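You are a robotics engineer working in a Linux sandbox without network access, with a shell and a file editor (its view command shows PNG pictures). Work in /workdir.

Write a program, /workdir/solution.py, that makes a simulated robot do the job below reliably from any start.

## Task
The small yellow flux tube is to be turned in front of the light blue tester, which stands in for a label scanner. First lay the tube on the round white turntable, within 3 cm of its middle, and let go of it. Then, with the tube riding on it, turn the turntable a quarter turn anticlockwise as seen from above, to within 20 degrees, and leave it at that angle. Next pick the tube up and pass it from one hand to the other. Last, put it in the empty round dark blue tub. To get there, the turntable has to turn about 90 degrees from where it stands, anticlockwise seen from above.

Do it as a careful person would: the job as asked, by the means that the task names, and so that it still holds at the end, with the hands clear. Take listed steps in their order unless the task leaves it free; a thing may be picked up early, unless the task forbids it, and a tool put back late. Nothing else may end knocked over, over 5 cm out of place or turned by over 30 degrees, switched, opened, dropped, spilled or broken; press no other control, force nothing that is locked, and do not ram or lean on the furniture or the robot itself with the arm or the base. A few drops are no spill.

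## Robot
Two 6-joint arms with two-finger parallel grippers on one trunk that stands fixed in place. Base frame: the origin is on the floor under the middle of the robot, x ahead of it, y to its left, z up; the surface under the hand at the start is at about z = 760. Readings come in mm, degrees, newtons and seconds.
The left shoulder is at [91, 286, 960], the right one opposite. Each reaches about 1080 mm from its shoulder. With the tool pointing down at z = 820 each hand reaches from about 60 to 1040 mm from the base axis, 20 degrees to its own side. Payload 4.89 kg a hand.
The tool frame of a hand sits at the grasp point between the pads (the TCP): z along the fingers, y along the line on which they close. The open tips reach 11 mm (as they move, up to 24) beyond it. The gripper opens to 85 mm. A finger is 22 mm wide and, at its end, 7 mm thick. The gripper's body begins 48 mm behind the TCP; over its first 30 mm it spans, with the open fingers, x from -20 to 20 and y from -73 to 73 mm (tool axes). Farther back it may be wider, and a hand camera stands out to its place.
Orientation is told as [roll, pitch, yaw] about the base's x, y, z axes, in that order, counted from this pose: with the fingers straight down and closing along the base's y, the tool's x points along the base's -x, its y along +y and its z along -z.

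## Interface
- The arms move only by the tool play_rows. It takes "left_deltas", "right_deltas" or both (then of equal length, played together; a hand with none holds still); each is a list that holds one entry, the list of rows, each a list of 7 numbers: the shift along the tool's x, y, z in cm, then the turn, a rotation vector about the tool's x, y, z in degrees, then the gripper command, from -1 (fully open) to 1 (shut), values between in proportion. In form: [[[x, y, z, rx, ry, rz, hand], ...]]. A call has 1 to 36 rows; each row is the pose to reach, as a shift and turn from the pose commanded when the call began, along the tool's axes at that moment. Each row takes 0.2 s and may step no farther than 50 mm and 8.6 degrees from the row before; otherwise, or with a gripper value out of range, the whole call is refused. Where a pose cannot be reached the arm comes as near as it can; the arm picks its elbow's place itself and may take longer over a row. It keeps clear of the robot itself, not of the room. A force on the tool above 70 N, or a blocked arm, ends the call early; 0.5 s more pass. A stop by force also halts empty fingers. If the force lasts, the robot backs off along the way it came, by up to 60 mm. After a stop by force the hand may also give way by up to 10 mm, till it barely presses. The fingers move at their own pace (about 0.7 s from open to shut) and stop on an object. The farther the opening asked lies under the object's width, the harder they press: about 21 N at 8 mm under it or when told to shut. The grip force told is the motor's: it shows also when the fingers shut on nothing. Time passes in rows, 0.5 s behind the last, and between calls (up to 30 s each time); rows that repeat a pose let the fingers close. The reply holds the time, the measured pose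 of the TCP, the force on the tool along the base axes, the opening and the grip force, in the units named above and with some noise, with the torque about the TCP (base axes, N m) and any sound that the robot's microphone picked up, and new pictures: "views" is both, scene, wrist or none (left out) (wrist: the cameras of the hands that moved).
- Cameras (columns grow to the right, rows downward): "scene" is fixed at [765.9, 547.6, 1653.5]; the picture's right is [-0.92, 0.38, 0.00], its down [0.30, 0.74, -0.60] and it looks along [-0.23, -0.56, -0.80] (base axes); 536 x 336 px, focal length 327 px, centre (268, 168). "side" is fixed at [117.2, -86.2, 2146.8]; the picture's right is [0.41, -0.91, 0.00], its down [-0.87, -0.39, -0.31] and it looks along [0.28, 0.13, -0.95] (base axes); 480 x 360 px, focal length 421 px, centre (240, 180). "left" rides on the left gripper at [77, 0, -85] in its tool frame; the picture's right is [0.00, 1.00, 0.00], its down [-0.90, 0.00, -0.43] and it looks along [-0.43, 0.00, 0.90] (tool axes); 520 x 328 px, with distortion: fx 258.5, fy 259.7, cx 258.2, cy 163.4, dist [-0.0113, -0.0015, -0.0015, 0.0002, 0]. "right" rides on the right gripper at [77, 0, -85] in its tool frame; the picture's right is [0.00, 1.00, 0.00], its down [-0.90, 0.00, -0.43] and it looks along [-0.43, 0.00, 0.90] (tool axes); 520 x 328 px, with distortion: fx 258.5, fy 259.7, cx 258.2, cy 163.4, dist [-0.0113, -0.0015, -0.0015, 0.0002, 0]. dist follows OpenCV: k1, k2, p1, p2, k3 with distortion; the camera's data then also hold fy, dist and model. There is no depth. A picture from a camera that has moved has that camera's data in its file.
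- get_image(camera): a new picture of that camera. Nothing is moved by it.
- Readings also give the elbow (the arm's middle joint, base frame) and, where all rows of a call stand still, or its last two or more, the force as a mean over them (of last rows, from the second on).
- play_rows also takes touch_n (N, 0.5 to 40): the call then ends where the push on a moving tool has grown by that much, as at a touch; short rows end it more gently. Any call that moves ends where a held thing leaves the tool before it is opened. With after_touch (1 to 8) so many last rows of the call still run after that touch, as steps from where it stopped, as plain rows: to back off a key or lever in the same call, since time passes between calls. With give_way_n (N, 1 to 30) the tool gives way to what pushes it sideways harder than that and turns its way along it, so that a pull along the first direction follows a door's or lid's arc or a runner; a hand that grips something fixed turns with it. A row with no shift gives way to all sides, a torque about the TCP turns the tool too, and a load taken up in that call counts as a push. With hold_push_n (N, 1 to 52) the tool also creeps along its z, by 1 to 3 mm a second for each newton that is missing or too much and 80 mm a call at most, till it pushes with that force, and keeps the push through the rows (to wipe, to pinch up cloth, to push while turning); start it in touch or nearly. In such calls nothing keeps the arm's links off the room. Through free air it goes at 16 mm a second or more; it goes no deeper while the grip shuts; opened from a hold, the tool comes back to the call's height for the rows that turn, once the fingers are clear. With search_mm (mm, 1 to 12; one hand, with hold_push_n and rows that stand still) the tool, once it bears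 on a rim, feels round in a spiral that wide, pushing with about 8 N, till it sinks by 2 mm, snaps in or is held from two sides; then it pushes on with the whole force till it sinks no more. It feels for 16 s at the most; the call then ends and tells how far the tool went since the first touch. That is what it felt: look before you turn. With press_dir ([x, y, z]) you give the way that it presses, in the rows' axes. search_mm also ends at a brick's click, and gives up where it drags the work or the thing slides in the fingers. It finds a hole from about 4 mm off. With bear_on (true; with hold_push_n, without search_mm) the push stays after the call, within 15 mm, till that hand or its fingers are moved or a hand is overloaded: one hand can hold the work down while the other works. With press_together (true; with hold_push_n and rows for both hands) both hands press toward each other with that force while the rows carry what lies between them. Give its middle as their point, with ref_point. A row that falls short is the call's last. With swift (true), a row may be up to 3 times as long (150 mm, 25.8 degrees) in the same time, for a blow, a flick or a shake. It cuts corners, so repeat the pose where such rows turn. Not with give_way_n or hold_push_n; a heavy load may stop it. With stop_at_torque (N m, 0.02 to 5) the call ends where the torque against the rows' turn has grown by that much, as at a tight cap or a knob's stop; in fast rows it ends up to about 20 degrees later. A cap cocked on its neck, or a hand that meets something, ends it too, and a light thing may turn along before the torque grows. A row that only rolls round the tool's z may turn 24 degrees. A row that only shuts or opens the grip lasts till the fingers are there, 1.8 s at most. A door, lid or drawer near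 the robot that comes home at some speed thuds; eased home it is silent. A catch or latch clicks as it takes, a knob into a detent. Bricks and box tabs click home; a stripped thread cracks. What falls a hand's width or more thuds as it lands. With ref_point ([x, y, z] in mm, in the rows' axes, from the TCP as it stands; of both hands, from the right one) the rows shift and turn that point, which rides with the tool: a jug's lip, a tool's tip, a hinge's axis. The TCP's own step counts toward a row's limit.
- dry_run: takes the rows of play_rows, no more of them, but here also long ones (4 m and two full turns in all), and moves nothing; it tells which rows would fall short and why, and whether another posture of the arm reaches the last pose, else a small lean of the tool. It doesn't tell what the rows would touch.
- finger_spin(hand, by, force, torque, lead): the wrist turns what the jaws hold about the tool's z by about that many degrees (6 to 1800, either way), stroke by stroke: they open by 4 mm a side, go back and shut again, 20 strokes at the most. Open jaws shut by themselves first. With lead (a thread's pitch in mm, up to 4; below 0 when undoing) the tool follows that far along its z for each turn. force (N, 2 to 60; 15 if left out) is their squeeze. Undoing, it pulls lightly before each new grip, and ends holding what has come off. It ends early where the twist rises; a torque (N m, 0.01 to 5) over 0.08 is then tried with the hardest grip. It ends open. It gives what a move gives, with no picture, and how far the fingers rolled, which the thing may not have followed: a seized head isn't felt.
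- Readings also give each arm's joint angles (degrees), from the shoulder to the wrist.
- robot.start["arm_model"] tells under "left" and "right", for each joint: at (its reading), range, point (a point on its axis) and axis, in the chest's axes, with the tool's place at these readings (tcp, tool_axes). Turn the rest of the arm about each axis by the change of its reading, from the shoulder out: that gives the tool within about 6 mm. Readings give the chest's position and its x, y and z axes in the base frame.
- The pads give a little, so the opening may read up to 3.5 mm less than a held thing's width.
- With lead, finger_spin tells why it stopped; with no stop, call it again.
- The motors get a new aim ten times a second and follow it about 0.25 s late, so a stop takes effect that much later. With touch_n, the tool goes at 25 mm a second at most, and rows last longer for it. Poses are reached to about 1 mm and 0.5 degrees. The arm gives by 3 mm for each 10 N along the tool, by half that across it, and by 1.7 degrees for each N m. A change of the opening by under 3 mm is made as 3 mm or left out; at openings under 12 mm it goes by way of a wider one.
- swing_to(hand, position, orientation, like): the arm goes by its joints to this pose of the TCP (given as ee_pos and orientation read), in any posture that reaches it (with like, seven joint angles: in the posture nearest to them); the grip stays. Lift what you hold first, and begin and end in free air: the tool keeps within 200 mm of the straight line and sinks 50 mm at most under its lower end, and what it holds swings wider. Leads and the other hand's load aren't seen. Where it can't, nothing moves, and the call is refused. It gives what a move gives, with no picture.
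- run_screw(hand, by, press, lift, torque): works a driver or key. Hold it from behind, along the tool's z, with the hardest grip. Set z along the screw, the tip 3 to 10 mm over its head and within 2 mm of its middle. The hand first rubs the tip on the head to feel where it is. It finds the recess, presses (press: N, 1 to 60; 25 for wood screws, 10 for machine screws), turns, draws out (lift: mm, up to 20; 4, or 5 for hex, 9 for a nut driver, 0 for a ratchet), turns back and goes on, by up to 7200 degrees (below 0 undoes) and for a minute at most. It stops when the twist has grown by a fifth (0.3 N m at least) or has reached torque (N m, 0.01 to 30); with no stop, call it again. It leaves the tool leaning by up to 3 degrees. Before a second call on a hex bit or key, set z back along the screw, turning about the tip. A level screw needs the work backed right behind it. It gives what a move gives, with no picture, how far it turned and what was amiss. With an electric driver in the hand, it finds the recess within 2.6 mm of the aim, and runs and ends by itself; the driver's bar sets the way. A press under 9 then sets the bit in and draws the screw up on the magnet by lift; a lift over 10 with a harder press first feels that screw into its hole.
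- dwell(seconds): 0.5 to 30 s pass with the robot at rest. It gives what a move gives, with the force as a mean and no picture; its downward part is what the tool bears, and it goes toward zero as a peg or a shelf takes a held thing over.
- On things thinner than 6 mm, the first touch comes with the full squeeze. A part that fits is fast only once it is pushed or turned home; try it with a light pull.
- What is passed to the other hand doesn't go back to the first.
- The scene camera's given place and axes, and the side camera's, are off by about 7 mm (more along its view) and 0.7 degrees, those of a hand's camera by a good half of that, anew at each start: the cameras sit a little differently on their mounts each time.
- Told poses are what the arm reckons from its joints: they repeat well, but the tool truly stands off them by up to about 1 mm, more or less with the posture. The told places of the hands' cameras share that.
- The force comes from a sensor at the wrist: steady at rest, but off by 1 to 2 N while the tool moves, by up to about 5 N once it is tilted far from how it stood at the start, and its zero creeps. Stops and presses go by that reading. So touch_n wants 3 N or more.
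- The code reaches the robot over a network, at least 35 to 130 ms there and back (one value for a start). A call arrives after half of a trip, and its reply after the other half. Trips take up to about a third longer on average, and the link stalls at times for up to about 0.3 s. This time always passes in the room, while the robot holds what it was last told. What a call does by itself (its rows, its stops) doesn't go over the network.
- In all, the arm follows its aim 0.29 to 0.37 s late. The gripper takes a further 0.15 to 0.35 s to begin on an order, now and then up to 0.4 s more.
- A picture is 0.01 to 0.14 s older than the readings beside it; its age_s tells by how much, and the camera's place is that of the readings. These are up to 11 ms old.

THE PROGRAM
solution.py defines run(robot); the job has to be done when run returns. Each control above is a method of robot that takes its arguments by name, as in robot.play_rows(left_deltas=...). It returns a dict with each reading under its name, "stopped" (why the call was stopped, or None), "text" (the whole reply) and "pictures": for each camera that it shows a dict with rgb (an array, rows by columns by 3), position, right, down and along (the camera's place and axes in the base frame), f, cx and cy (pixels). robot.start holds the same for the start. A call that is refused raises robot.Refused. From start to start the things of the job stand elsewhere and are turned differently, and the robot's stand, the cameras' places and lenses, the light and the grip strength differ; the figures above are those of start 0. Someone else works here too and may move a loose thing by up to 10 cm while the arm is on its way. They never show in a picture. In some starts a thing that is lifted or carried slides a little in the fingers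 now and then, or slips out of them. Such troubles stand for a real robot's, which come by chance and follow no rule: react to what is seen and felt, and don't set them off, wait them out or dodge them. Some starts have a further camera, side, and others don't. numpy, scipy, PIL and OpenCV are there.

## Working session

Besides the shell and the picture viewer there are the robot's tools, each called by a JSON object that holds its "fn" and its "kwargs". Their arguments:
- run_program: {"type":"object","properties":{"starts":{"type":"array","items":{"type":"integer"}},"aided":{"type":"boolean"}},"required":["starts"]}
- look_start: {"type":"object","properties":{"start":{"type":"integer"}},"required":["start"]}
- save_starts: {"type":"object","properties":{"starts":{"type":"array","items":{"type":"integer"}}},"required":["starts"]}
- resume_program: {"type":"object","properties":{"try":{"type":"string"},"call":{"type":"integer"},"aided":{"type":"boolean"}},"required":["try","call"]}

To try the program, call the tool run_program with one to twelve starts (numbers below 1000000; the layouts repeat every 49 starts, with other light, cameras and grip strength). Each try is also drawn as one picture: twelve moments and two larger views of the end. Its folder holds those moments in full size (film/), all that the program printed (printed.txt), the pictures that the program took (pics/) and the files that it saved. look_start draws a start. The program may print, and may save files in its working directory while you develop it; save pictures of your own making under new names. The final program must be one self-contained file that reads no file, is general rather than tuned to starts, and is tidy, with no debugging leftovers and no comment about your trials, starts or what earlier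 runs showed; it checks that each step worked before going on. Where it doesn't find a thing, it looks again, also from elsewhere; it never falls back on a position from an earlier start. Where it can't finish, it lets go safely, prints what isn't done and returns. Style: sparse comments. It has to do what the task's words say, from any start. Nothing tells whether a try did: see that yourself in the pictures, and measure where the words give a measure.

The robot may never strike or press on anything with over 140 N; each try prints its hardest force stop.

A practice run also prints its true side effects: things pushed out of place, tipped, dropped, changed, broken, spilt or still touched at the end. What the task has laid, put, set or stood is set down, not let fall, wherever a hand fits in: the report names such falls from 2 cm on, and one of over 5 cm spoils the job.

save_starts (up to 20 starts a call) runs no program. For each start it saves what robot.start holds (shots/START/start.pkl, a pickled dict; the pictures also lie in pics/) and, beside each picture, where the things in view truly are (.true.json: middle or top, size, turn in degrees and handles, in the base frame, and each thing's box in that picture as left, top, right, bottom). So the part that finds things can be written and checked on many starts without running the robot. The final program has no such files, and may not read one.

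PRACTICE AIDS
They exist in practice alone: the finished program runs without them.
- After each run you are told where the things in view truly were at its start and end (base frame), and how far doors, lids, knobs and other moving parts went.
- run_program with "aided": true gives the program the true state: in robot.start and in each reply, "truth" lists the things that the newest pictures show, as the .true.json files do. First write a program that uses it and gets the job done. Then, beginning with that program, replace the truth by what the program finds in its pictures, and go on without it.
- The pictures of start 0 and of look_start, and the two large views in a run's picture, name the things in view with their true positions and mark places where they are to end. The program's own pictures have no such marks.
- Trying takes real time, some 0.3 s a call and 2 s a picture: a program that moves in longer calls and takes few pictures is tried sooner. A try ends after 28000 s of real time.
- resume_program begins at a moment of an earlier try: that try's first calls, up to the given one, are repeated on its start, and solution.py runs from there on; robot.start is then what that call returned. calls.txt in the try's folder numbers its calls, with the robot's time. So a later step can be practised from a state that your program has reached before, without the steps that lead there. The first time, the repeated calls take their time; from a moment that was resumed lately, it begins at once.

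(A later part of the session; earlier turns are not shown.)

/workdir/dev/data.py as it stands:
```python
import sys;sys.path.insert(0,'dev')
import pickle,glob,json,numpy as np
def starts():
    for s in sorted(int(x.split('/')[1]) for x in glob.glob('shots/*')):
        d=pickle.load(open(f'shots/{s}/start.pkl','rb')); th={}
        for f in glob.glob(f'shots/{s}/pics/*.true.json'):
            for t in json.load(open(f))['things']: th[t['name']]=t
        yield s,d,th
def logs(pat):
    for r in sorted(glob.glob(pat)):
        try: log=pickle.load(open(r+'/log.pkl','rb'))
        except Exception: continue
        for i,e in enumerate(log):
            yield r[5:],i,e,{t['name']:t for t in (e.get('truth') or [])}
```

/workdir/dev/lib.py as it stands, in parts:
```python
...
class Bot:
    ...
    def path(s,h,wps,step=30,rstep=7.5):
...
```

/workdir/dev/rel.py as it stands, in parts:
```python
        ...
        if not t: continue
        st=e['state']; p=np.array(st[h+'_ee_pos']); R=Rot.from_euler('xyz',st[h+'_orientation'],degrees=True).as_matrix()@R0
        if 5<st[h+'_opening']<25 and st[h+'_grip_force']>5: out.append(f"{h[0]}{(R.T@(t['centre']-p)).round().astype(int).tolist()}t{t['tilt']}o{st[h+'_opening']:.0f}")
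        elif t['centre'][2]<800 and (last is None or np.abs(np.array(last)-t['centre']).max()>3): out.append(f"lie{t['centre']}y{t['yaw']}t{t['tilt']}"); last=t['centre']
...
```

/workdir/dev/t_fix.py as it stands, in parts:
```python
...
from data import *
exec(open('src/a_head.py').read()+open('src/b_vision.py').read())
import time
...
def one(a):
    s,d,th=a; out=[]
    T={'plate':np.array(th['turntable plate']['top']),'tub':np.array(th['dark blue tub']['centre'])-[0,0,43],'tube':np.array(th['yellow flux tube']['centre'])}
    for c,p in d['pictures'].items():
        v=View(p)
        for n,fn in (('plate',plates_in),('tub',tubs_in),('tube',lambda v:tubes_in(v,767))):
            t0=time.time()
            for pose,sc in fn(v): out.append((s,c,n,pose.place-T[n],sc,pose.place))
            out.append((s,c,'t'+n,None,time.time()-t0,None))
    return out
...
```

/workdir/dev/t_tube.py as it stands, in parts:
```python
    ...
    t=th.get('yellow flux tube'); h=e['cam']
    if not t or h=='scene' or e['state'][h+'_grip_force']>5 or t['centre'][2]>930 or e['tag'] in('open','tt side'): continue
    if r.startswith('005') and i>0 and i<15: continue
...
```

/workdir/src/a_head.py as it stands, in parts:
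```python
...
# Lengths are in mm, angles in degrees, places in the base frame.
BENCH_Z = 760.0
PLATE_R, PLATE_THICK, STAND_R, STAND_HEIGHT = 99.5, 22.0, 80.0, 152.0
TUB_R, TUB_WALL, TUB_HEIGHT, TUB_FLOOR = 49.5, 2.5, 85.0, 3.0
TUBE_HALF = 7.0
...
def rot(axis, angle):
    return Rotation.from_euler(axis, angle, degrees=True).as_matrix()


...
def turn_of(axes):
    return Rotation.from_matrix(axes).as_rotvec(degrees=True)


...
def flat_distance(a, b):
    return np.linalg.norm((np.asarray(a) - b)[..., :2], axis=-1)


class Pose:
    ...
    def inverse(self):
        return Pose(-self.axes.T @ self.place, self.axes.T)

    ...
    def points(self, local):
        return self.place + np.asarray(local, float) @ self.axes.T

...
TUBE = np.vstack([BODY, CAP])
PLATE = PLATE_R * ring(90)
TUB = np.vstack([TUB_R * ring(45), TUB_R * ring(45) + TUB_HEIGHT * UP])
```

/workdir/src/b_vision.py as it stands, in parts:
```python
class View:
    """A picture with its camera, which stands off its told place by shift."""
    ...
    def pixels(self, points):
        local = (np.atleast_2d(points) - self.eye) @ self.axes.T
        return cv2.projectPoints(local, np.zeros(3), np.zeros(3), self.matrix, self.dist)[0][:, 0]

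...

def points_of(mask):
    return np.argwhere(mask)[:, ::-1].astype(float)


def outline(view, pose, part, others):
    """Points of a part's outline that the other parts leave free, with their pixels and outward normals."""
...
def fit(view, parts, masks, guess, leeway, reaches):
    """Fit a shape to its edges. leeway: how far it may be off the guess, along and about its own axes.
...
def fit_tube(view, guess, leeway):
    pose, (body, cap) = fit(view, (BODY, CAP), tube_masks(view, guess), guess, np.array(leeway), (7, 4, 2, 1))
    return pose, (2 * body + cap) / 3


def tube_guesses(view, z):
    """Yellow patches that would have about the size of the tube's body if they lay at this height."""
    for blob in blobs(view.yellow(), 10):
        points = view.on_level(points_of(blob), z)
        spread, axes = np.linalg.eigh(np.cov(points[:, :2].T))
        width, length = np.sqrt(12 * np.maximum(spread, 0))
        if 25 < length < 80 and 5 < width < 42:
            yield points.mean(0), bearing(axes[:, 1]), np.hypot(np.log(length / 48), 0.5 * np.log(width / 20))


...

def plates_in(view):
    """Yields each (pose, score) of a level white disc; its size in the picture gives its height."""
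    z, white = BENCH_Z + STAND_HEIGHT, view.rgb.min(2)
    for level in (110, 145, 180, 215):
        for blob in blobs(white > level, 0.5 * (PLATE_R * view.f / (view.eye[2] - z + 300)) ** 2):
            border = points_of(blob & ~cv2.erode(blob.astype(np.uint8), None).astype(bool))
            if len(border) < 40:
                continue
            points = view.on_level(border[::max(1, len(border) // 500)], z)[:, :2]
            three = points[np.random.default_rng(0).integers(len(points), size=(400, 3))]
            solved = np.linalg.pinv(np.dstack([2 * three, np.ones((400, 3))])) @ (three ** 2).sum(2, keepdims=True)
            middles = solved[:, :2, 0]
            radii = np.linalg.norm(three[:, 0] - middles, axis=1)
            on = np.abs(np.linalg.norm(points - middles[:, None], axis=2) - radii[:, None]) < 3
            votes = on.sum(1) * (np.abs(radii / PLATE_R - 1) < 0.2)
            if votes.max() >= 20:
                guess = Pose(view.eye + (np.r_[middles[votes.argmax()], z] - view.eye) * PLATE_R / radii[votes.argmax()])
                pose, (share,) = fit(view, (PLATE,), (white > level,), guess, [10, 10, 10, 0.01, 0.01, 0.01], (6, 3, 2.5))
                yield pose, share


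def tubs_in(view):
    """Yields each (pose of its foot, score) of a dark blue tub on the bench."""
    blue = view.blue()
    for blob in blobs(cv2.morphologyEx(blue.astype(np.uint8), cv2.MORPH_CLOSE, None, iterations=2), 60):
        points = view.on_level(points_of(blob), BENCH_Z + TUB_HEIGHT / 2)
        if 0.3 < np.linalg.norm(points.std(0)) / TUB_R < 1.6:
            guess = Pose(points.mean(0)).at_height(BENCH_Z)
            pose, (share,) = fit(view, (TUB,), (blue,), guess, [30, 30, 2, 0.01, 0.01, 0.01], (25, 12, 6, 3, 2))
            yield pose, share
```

View /workdir/dev/v.png

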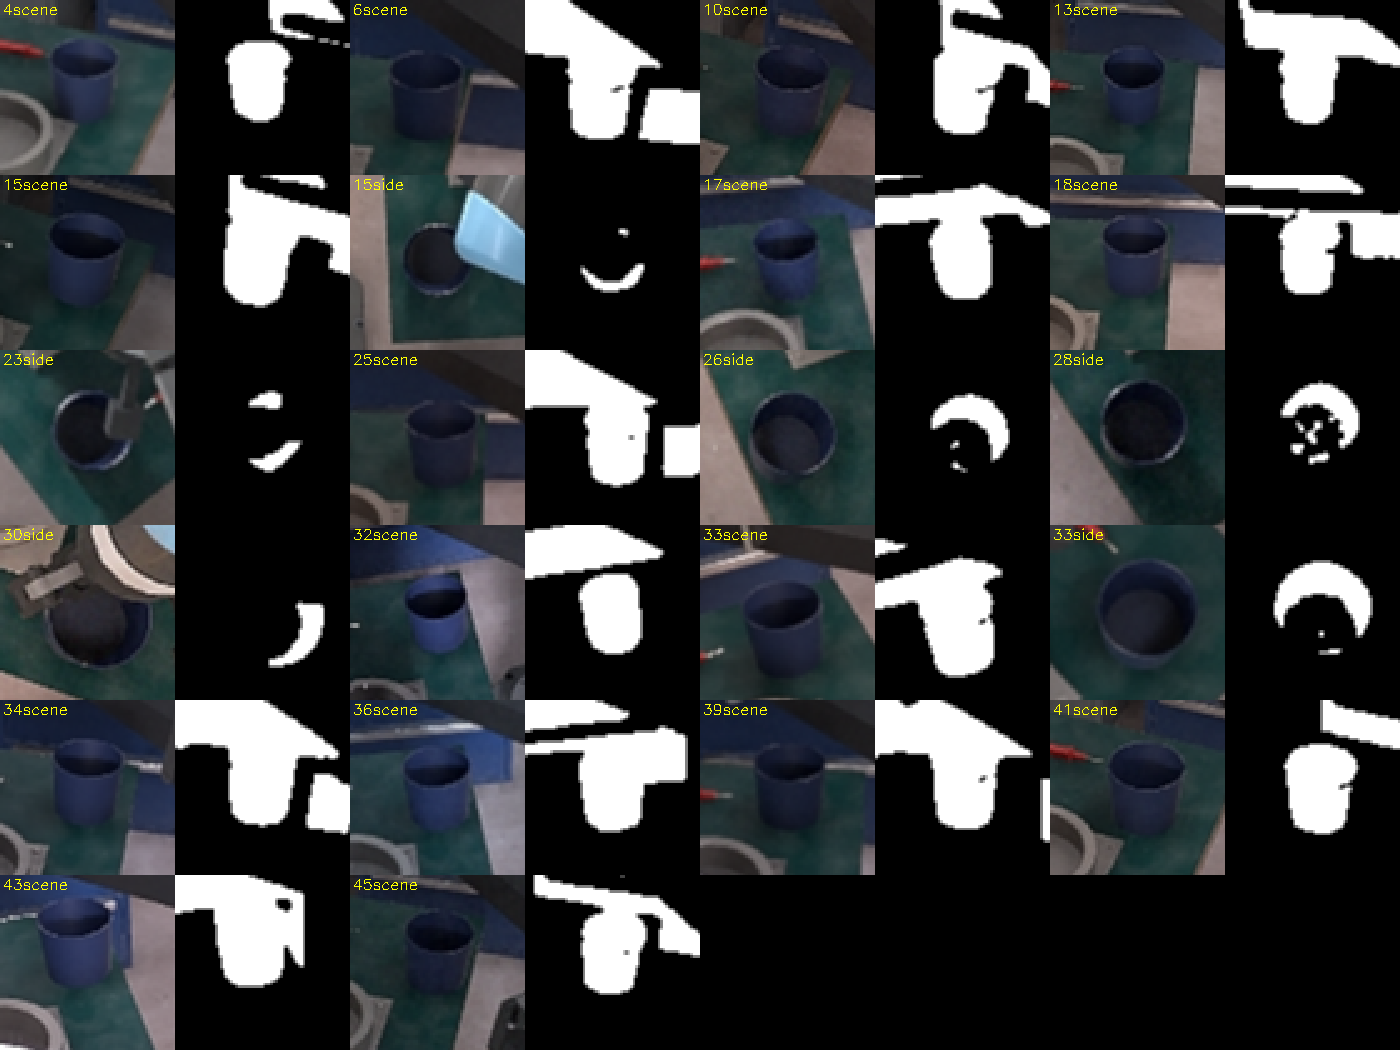

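```bash
cd /workdir && python3 - <<'E'
s=open('src/b_vision.py').read()
s=s[:s.index('def plates_in')]+'''def round_guesses(view, tone, radius, levels):
    """Places where, on each of these levels, the tone falls off outward across a circle of this radius."""
    step = 5
    x, y = np.meshgrid(np.arange(*WORK_X, step), np.arange(*WORK_Y, step))
    offset = np.arange(-int(1.3 * radius / step), int(1.3 * radius / step) + 1) * step / radius
    out = np.hypot(*np.meshgrid(offset, offset)) - 1
    kernel = -np.sign(out) * (np.abs(out) < 0.3) / np.maximum(out + 1, 0.5)
    match = 0
    for z in levels:
        pixels = view.pixels(np.c_[x.ravel(), y.ravel(), np.full(x.size, z)]).reshape(*x.shape, 2)
        level = cv2.remap(tone.astype(np.float32), pixels.astype(np.float32), None, cv2.INTER_LINEAR)
        match = match + cv2.filter2D(level, -1, kernel / kernel[kernel > 0].sum()) / len(levels)
    peaks = (match == cv2.dilate(match, np.ones((11, 11)))) & (match > 0.08)
    return [Pose([x[peaks][i], y[peaks][i], levels[0]]) for i in np.argsort(-match[peaks])[:3]]


def plates_in(view):
    """Yields each (pose, score) of a level white disc; its size in the picture gives its height."""
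    white = view.rgb.min(2)
    for guess in round_guesses(view, white / 255, PLATE_R, [BENCH_Z + STAND_HEIGHT]):
        face = np.percentile(map_coordinates(white, view.pixels(guess.points(0.7 * PLATE)).T[::-1], order=0), 70)
        if face > 100:
            pose, (share,) = fit(view, [PLATE], [white > 0.6 * face], guess, [20, 20, 20, *LEVEL], (25, 12, 5, 2.5))
            yield pose, share


def tubs_in(view):
    """Yields each (pose of its foot, score) of a dark blue tub on the bench."""
    blue = view.blue()
    for guess in round_guesses(view, blue, TUB_R, [BENCH_Z, BENCH_Z + TUB_HEIGHT]):
        pose, (share,) = fit(view, [TUB], [blue], guess, [20, 20, 3, *LEVEL], (15, 8, 4, 2))
        yield pose, share
'''
s=s.replace('''        return cv2.projectPoints(local, np.zeros(3)''','''        local = np.c_[np.clip(local[:, :2] / np.maximum(local[:, 2:], 1), -2, 2), np.ones(len(local))]
        return cv2.projectPoints(local, np.zeros(3)''')
s=s.replace('''def points_of(mask):
    return np.argwhere(mask)[:, ::-1].astype(float)


''','').replace('points_of(blob)','np.argwhere(blob)[:, ::-1]')
open('src/b_vision.py','w').write(s)
s=open('src/a_head.py').read()
s=s.replace('BENCH_Z = 760.0\n','BENCH_Z = 760.0\nWORK_X, WORK_Y = (180.0, 1120.0), (-500.0, 700.0)\n').replace('UP = np','LEVEL = (0.01, 0.01, 0.01)\nUP = np',1)
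open('src/a_head.py','w').write(s)
E
OMP_NUM_THREADS=1 python3 dev/t_fix.py
cat > dev/t_hand.py <<'E'
import sys;sys.path.insert(0,'dev')
from data import *
exec(open('src/a_head.py').read()+open('src/b_vision.py').read())
np.set_printoptions(suppress=True)
import collections
O=collections.defaultdict(list)
for r,i,e,th in logs(sys.argv[1]):
    h=e['cam']
    if h=='scene': continue
    v=View(e['pic']); st=e['state']; R=Rotation.from_euler('xyz',st[h+'_orientation'],degrees=True).as_matrix()@np.diag([-1,1,-1])
    for n,fn,k,off in (('plate',plates_in,'turntable plate',0),('tub',tubs_in,'dark blue tub',43)):
        if k not in th: continue
        T=np.array(th[k].get('top',th[k].get('centre')))-[0,0,off]
        if flat_distance(T,st[h+'_ee_pos'])>130: continue
        f=sorted(fn(v),key=lambda f:-f[1])
        O[r,n].append(f"{i}{h[0]}:{(f[0][0].place-T).round(1).tolist()} {f[0][1]:.2f}" if f else f'{i}:none')
for k in sorted(O,key=lambda k:k[::-1]): print(k[0][4:],k[1],' '.join(O[k][:6]).replace(', ',','))
E
python3 dev/t_hand.py 'runs/00[67]*'
```

```text
== plate time 0.9456000328063965
scene 49 score [0.72 0.84 1.   1.  ] err [9.  9.7 9.1] [28. 23. 38.] mean [ -2.3   1.  -11.7]
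   bad [(21, np.float64(0.51), [318.0, -487.0, 913.0]), (13, np.float64(0.5), [173.0, -503.0, 909.0]), (2, np.float64(0.49), [922.0, -382.0, 906.0]), (15, np.float64(0.48), [910.0, -340.0, 908.0])]
side 49 score [0.94 0.96 0.99 1.  ] err [5.9 5.7 5.4] [23. 14. 25.] mean [ 10.6   2.6 -12.7]
   bad [(17, np.float64(0.63), [1014.0, -258.0, 905.0]), (8, np.float64(0.57), [914.0, -146.0, 912.0]), (16, np.float64(0.53), [792.0, -207.0, 930.0]), (20, np.float64(0.48), [743.0, -234.0, 891.0])]
left 44 score [0.08 0.27 0.48 0.72] err [9.9 6.6 6.4] [38. 18. 19.] mean [ 5.5 -1.2 -5.7]
   bad [(34, np.float64(0.29), [873.0, 403.0, 887.0]), (13, np.float64(0.23), [912.0, 242.0, 904.0]), (31, np.float64(0.23), [826.0, 341.0, 909.0]), (11, np.float64(0.22), [831.0, 208.0, 934.0])]
right 48 score [0.29 0.36 0.58 0.86] err [3.5 3.  4.5] [19. 13. 21.] mean [ 9.2  6.2 -6.6]
   bad [(5, np.float64(0.36), [724.0, -315.0, 908.0]), (8, np.float64(0.28), [768.0, 61.0, 874.0]), (11, np.float64(0.28), [829.0, 21.0, 872.0]), (2, np.float64(0.26), [847.0, -76.0, 873.0])]
wrong best []
== tub time 0.9620027542114258
scene 48 score [0.46 0.5  0.73 0.94] err [11.1 12.3  1. ] [31. 38.  4.] mean [-6.7 -3.4 -2. ]
   bad [(43, np.float64(0.62), [363.0, -84.0, 759.0]), (43, np.float64(0.62), [388.0, -399.0, 760.0]), (34, np.float64(0.57), [350.0, -293.0, 759.0]), (45, np.float64(0.57), [297.0, -324.0, 761.0])]
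side 49 score [0.29 0.41 0.53 0.82] err [8.3 9.  0.5] [22. 33.  2.] mean [ 2.4 -1.5 -0.8]
   bad [(18, np.float64(0.26), [274.0, -463.0, 760.0]), (18, np.float64(0.22), [284.0, -478.0, 759.0]), (4, np.float64(0.2), [231.0, -490.0, 760.0]), (7, np.float64(0.17), [178.0, -408.0, 760.0])]
left 4 score [0.14 0.15 0.19 0.23] err [4.5 8.9 0.2] [ 9. 14.  1.] mean [-5.4 -6.2 -0.2]
   bad [(32, np.float64(0.1), [1120.0, -65.0, 761.0]), (16, np.float64(0.06), [461.0, -22.0, 760.0]), (18, np.float64(0.06), [417.0, -31.0, 760.0]), (32, np.float64(0.06), [1061.0, -92.0, 760.0])]
right 31 score [0.17 0.26 0.57 0.97] err [3.8 2.7 2.7] [9. 6. 8.] mean [-0.7 -0.3 -2.5]
   bad [(40, np.float64(0.1), [456.0, -44.0, 760.0]), (4, np.float64(0.09), [498.0, -139.0, 760.0]), (6, np.float64(0.09), [378.0, -156.0, 760.0]), (7, np.float64(0.09), [472.0, 32.0, 760.0])]
wrong best []
== tube time 2.7784953117370605
scene 49 score [0.85 0.92 1.   1.  ] err [ 9.1 10.2  0.2] [22. 29.  1.] mean [-1.7 -0.5  0.1]
   bad [(22, np.float64(0.72), [1365.0, 208.0, 767.0]), (38, np.float64(0.7), [593.0, 330.0, 767.0]), (35, np.float64(0.67), [1347.0, 186.0, 769.0]), (41, np.float64(0.66), [939.0, -339.0, 767.0])]
side 49 score [0.67 0.96 1.   1.  ] err [7.4 6.4 0.1] [19. 15.  0.] mean [2.6 1.5 0.1]
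   bad [(13, np.float64(0.97), [1375.0, 203.0, 766.0]), (48, np.float64(0.97), [1673.0, 513.0, 766.0]), (9, np.float64(0.96), [1367.0, 142.0, 766.0]), (14, np.float64(0.93), [1341.0, 186.0, 768.0])]
left 49 score [0.46 0.97 1.   1.  ] err [4.7 3.2 0.4] [13.  9.  1.] mean [-1.3  0.7  0.1]
   bad [(21, np.float64(0.31), [1297.0, 198.0, 769.0]), (24, np.float64(0.24), [1272.0, 198.0, 768.0])]
right 31 score [0.48 0.54 0.83 1.  ] err [6.7 6.7 0.4] [24. 13.  1.] mean [-1.5  0.5  0.4]
   bad [(3, np.float64(0.42), [873.0, -504.0, 767.0])]
wrong best []
start3 plate 4l:[3.2,4.9,-5.6] 0.77 5l:[3.2,4.8,-4.5] 0.62 6l:[3.4,5.0,-6.1] 0.88 7l:[-2.2,4.9,-6.7] 0.74 8l:[-1.9,3.8,-4.5] 0.70 9l:[-2.1,4.7,-6.2] 0.71
start10 plate 4l:[9.9,5.9,-5.1] 0.87 5l:[10.5,6.1,-3.7] 0.71 6l:[10.0,5.8,-5.5] 0.88 7l:[-1.1,-4.0,-6.4] 0.91 8l:[-0.3,-3.9,-4.4] 0.72 9l:[-1.1,-3.9,-6.0] 0.87
start12 plate 4l:[5.0,5.7,-7.4] 0.83 5l:[4.9,5.2,-6.4] 0.66 6l:[5.0,5.9,-7.3] 0.86 7l:[-2.2,1.6,-8.2] 0.87 8l:[-2.7,1.0,-6.1] 0.71 9l:[-2.6,1.9,-7.9] 0.79
start13 plate 4l:[1.8,6.6,-2.6] 0.71 5l:[2.0,6.6,-1.9] 0.60 6l:[1.7,6.7,-3.0] 0.77 7l:[-0.7,9.4,-3.8] 0.69 8l:[-1.4,9.1,-1.8] 0.59 9l:[-0.6,9.1,-2.9] 0.68
start2 plate 4l:[10.6,6.7,-3.7] 0.83 5l:[11.6,6.6,-1.2] 0.63 6l:[10.4,6.8,-4.2] 0.84 7l:[-0.5,-1.6,-4.5] 0.90 8l:[-0.3,-2.5,-2.7] 0.73 9l:[-0.8,-1.6,-4.1] 0.90
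start5 plate 4l:[7.1,6.1,-1.6] 0.83 5l:[7.7,6.2,0.0] 0.57 6l:[7.0,5.9,-2.1] 0.88 7l:[0.4,1.7,-3.0] 0.77 8l:[0.7,1.2,-0.9] 0.62 9l:[0.3,1.6,-2.1] 0.76
start6 plate 6l:[2.3,3.6,0.7] 0.73 7l:[2.9,3.5,2.1] 0.53 8l:[2.5,3.6,0.2] 0.80 9l:[-4.1,8.7,-0.8] 0.70 10l:[-4.7,7.3,1.4] 0.61 11l:[-4.1,8.3,-0.1] 0.68
start7 plate 4l:[1.6,2.6,2.4] 0.68 5l:[2.3,2.3,3.6] 0.54 6l:[1.5,2.7,2.0] 0.72 7l:[-4.3,8.4,1.7] 0.71 8l:[-4.7,7.6,3.5] 0.61 9l:[-4.3,8.4,2.0] 0.70
start9 plate 6l:[8.2,-0.7,-9.0] 0.83 7l:[8.7,-0.2,-7.4] 0.69 8l:[8.2,-0.6,-9.6] 0.86 9l:[-6.5,-1.4,-9.7] 0.86 10l:[-5.3,-2.6,-8.2] 0.71 11l:[-6.2,-1.5,-9.3] 0.81
start3 tub 18r:[0.8,-1.2,-6.7] 0.60 19r:[0.0,-1.1,-2.6] 0.46 20r:[0.4,-1.1,-0.1] 0.20 21r:[0.2,-0.8,-0.2] 0.19 22r:[-0.7,-2.0,-2.0] 0.46
start10 tub 18r:[0.4,-1.6,-6.1] 0.60 19r:[-0.2,-1.3,-2.7] 0.49 20r:[40.2,-39.2,-1.1] 0.16 21r:[43.5,36.7,0.3] 0.13 22r:[-1.8,-1.7,-6.0] 0.59
start12 tub 18r:[-1.9,5.8,-6.1] 0.63 19r:[-3.3,5.9,-1.4] 0.44 20r:[143.9,-9.0,-0.1] 0.07 21r:[-4.3,5.5,1.3] 0.22 22r:[-5.3,6.3,-6.5] 0.67
start13 tub 18r:[11.6,5.3,-8.3] 0.57 19r:[10.5,4.8,-4.2] 0.42 20r:[39.8,93.4,-0.2] 0.07 21r:[8.9,4.2,-1.0] 0.17 22r:[9.2,4.2,-4.5] 0.73
start2 tub 18r:[8.5,-0.4,-9.2] 0.47 19r:[5.6,0.5,-8.0] 0.39 20r:[52.8,36.1,-0.2] 0.11 21r:[49.1,34.7,-1.1] 0.14 22r:[4.6,-1.5,-8.0] 0.67
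start5 tub 18r:[1.7,4.4,-6.6] 0.64 19r:[-0.3,4.7,-1.5] 0.54 20r:[-0.9,4.4,0.8] 0.26 21r:[-0.9,4.5,1.0] 0.22 22r:[2.4,6.4,-1.8] 0.20
start6 tub 20r:[10.1,-6.0,-10.5] 0.56 21r:[8.1,-5.4,-10.9] 0.48 22r:[10.2,-6.2,-3.2] 0.11 23r:[51.3,21.5,-0.2] 0.13 24r:[5.6,-4.9,-10.9] 0.77
start7 tub 18r:[1.1,0.2,-8.1] 0.48 19r:[1.3,2.0,-7.1] 0.51 20r:[33.2,92.7,0.1] 0.04 21r:[56.6,-44.1,-0.8] 0.08 22r:[0.6,0.2,-7.0] 0.53
start9 tub 20r:[2.5,0.2,-8.7] 0.57 21r:[3.0,2.2,-7.8] 0.49 22r:[3.4,2.3,-4.9] 0.22 23r:[38.8,34.7,-0.1] 0.14 24r:[0.0,0.5,-6.4] 0.66
```

```bash
cd /workdir && sed -i 's/^PLATE_R, PLATE_THICK, STAND_R, STAND_HEIGHT = .*/FACE_R, PLATE_R, PLATE_THICK, STAND_R, STAND_HEIGHT = 97.5, 100.0, 22.0, 80.0, 152.0/; s/^TUB_R, TUB_WALL, TUB_HEIGHT, TUB_FLOOR = .*/TUB_R, TUB_HEIGHT, TUB_FLOOR = 48.0, 85.0, 3.0/; s/^PLATE = PLATE_R/PLATE = FACE_R/' src/a_head.py && sed -i 's/white \/ 255, PLATE_R/white \/ 255, FACE_R/' src/b_vision.py && cat > dev/t_held.py <<'E'
import sys;sys.path.insert(0,'dev')
from data import *
exec(open('src/a_head.py').read()+open('src/b_vision.py').read())
np.set_printoptions(suppress=True)
import collections
O=collections.defaultdict(list); tiles=[]
for r,i,e,th in logs(sys.argv[1]):
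    h=e['cam']; st=e['state']; t=th.get('yellow flux tube')
    if h=='scene' or not t or st[h+'_grip_force']<5 or st[h+'_opening']<5 or e['tag'] in('both','down','at','passed','pick2'): continue
    v=View(e['pic']); H=Pose(st[h+'_ee_pos'],Rotation.from_euler('xyz',st[h+'_orientation'],degrees=True).as_matrix()@np.diag([-1,1,-1]))
    T=Pose(t['centre'],rot('z',t['yaw'])@rot('y',t['tilt'] if t['tilt']>10 else 0))
    key=(r,h,e['tag'])
    if key in O: continue
    for dx,dp in ((0,0),(8,0),(-8,0),(0,20),(0,-20)):
        p,sc=fit_tube(v,T*Pose([dx,0,0],rot('y',dp)),[8,4,4,4,15,2]); d=T.inverse()*p
        O[key].append(f"{d.place.round().astype(int).tolist()}p{turn_of(d.axes)[1]:.0f} {sc:.2f}")
for k in sorted(O,key=lambda k:k[::-1]): print(k[0][9:],k[1][0],k[2],' | '.join(O[k]).replace(', ',','))
E
python3 dev/t_held.py 'runs/007*'
```

```text
10 l  [3,3,0]p2 0.88 | [3,3,0]p2 0.88 | [-2,3,2]p-3 0.73 | [3,3,0]p2 0.92 | [3,3,0]p2 0.89
12 l  [-1,1,-2]p2 0.92 | [0,1,-3]p2 0.80 | [-1,1,-2]p2 0.92 | [-1,1,-2]p2 0.92 | [-1,1,-2]p2 0.92
13 l  [-6,3,2]p2 0.94 | [7,3,-2]p5 0.53 | [-6,3,2]p2 0.94 | [-5,3,2]p3 0.77 | [-6,3,2]p1 0.93
2 l  [4,3,2]p3 0.88 | [4,3,2]p2 0.88 | [-3,3,4]p-3 0.67 | [4,3,2]p3 0.88 | [4,3,2]p3 0.88
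5 l  [1,4,3]p2 0.89 | [1,4,3]p2 0.90 | [1,4,3]p2 0.89 | [1,4,3]p3 0.89 | [1,4,3]p2 0.89
6 l  [-5,0,5]p1 0.94 | [-1,0,3]p4 0.78 | [-6,0,5]p1 0.93 | [-4,0,4]p2 0.81 | [-5,0,5]p1 0.90
7 l  [-5,-1,7]p1 0.94 | [1,-1,4]p4 0.79 | [-5,-1,7]p1 0.94 | [-5,-1,7]p1 0.91 | [-5,-1,7]p1 0.94
9 l  [2,-2,-3]p3 0.94 | [2,-2,-3]p2 0.95 | [-4,-2,0]p-3 0.73 | [2,-2,-3]p2 0.94 | [2,-2,-3]p2 0.96
10 r away [0,2,0]p-2 0.85 | [0,2,0]p-3 0.85 | [0,2,0]p-3 0.86 | [0,1,2]p2 0.88 | [0,2,-1]p-5 0.90
12 r away [2,-5,3]p-1 0.80 | [2,-5,3]p-1 0.80 | [-2,-5,3]p4 0.56 | [1,-5,2]p10 0.64 | [2,-5,3]p-1 0.80
13 r away [-4,-5,-5]p4 0.90 | [-4,-5,-5]p6 0.98 | [-4,-5,-5]p4 0.87 | [-4,-5,-4]p5 0.91 | [-4,-5,-5]p3 0.94
2 r away [3,0,-5]p3 0.93 | [3,0,-5]p3 0.89 | [-5,0,-1]p-1 0.53 | [3,0,-6]p9 0.68 | [3,0,-5]p3 0.85
5 r away [-1,-4,0]p-3 0.95 | [-1,-4,0]p-3 0.95 | [-1,-4,0]p-3 0.94 | [-1,-4,0]p-1 0.95 | [-1,-5,-1]p-4 0.93
6 r away [2,6,-10]p2 0.95 | [3,6,-11]p1 0.95 | [-3,6,-6]p-5 0.71 | [3,6,-10]p2 0.96 | [2,6,-10]p-7 0.86
7 r away [4,-3,-1]p1 0.72 | [4,-3,-1]p1 0.72 | [-2,-3,1]p1 0.52 | [4,-3,-1]p3 0.77 | [4,-3,-2]p1 0.72
9 r away [1,-2,-5]p-3 0.95 | [1,-2,-5]p-2 0.96 | [0,-2,-4]p-4 0.80 | [1,-2,-5]p-2 0.96 | [2,-2,-6]p-5 0.95
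10 r over [0,1,1]p-2 0.90 | [2,1,3]p6 0.82 | [0,1,1]p-2 0.90 | [-1,1,5]p4 0.95 | [0,1,1]p-3 0.94
12 r over [2,-5,7]p1 0.93 | [2,-5,6]p1 0.93 | [0,-5,7]p-3 0.66 | [2,-5,6]p2 0.98 | [2,-5,6]p1 0.96
13 r over [-3,-5,-4]p4 0.94 | [-2,-5,-4]p3 0.76 | [-3,-5,-4]p4 0.95 | [-3,-5,-4]p4 0.93 | [-3,-5,-4]p3 0.94
2 r over [1,0,-3]p1 0.90 | [1,0,-3]p1 0.92 | [-4,0,-3]p-9 0.75 | [1,0,-3]p2 0.90 | [1,-1,-3]p2 0.93
5 r over [0,-5,4]p3 0.93 | [3,-5,2]p7 0.86 | [0,-5,4]p3 0.92 | [-1,-5,4]p4 0.92 | [0,-5,4]p2 0.93
6 r over [1,5,-5]p4 0.77 | [0,5,-2]p7 0.84 | [-4,5,-3]p-4 0.73 | [-1,6,0]p10 0.87 | [0,6,-1]p8 0.89
7 r over [3,-2,1]p2 0.87 | [3,-2,1]p3 0.93 | [1,-2,0]p-4 0.79 | [3,-2,1]p4 0.94 | [4,-2,-1]p1 0.89
9 r over [3,-2,-2]p5 0.95 | [3,-2,-2]p5 0.95 | [0,-2,0]p3 0.77 | [3,-2,-2]p6 0.94 | [3,-2,-2]p5 0.95
10 l up [-6,-4,-2]p-0 0.74 | [5,-5,0]p10 0.52 | [-8,-4,-5]p2 0.80 | [-7,-4,-4]p0 0.83 | [-3,-4,-3]p-11 0.56
12 l up [-5,0,-5]p-5 0.90 | [-3,0,-6]p-1 0.80 | [-5,0,-4]p-6 0.76 | [-5,0,-5]p18 0.52 | [-5,0,-5]p-5 0.85
13 l up [4,-3,1]p-2 0.83 | [5,-3,-1]p1 0.85 | [3,-3,2]p-5 0.73 | [4,-3,-2]p18 0.55 | [2,-3,3]p-7 0.82
2 l up [-8,-3,-5]p1 0.93 | [-7,-3,-5]p3 0.92 | [-8,-3,-6]p3 0.97 | [-7,-3,-5]p2 0.90 | [-8,-3,-8]p-14 0.71
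5 l up [-4,-4,-2]p1 0.86 | [-3,-4,-2]p2 0.90 | [-5,-4,-2]p1 0.85 | [-4,-4,-2]p1 0.85 | [-3,-4,-2]p-5 0.69
6 l up [2,2,-2]p5 0.94 | [2,2,-3]p5 0.96 | [0,2,0]p-1 0.90 | [1,2,-2]p9 0.78 | [0,2,1]p-3 0.90
7 l up [2,1,1]p4 0.97 | [2,1,1]p4 0.97 | [2,1,1]p4 0.97 | [2,1,1]p4 0.97 | [1,1,1]p-2 0.77
9 l up [-6,2,-7]p-1 0.96 | [-5,2,-7]p-1 0.96 | [-6,2,-8]p-1 0.97 | [-6,2,-3]p13 0.67 | [-6,2,-8]p-1 0.99
```

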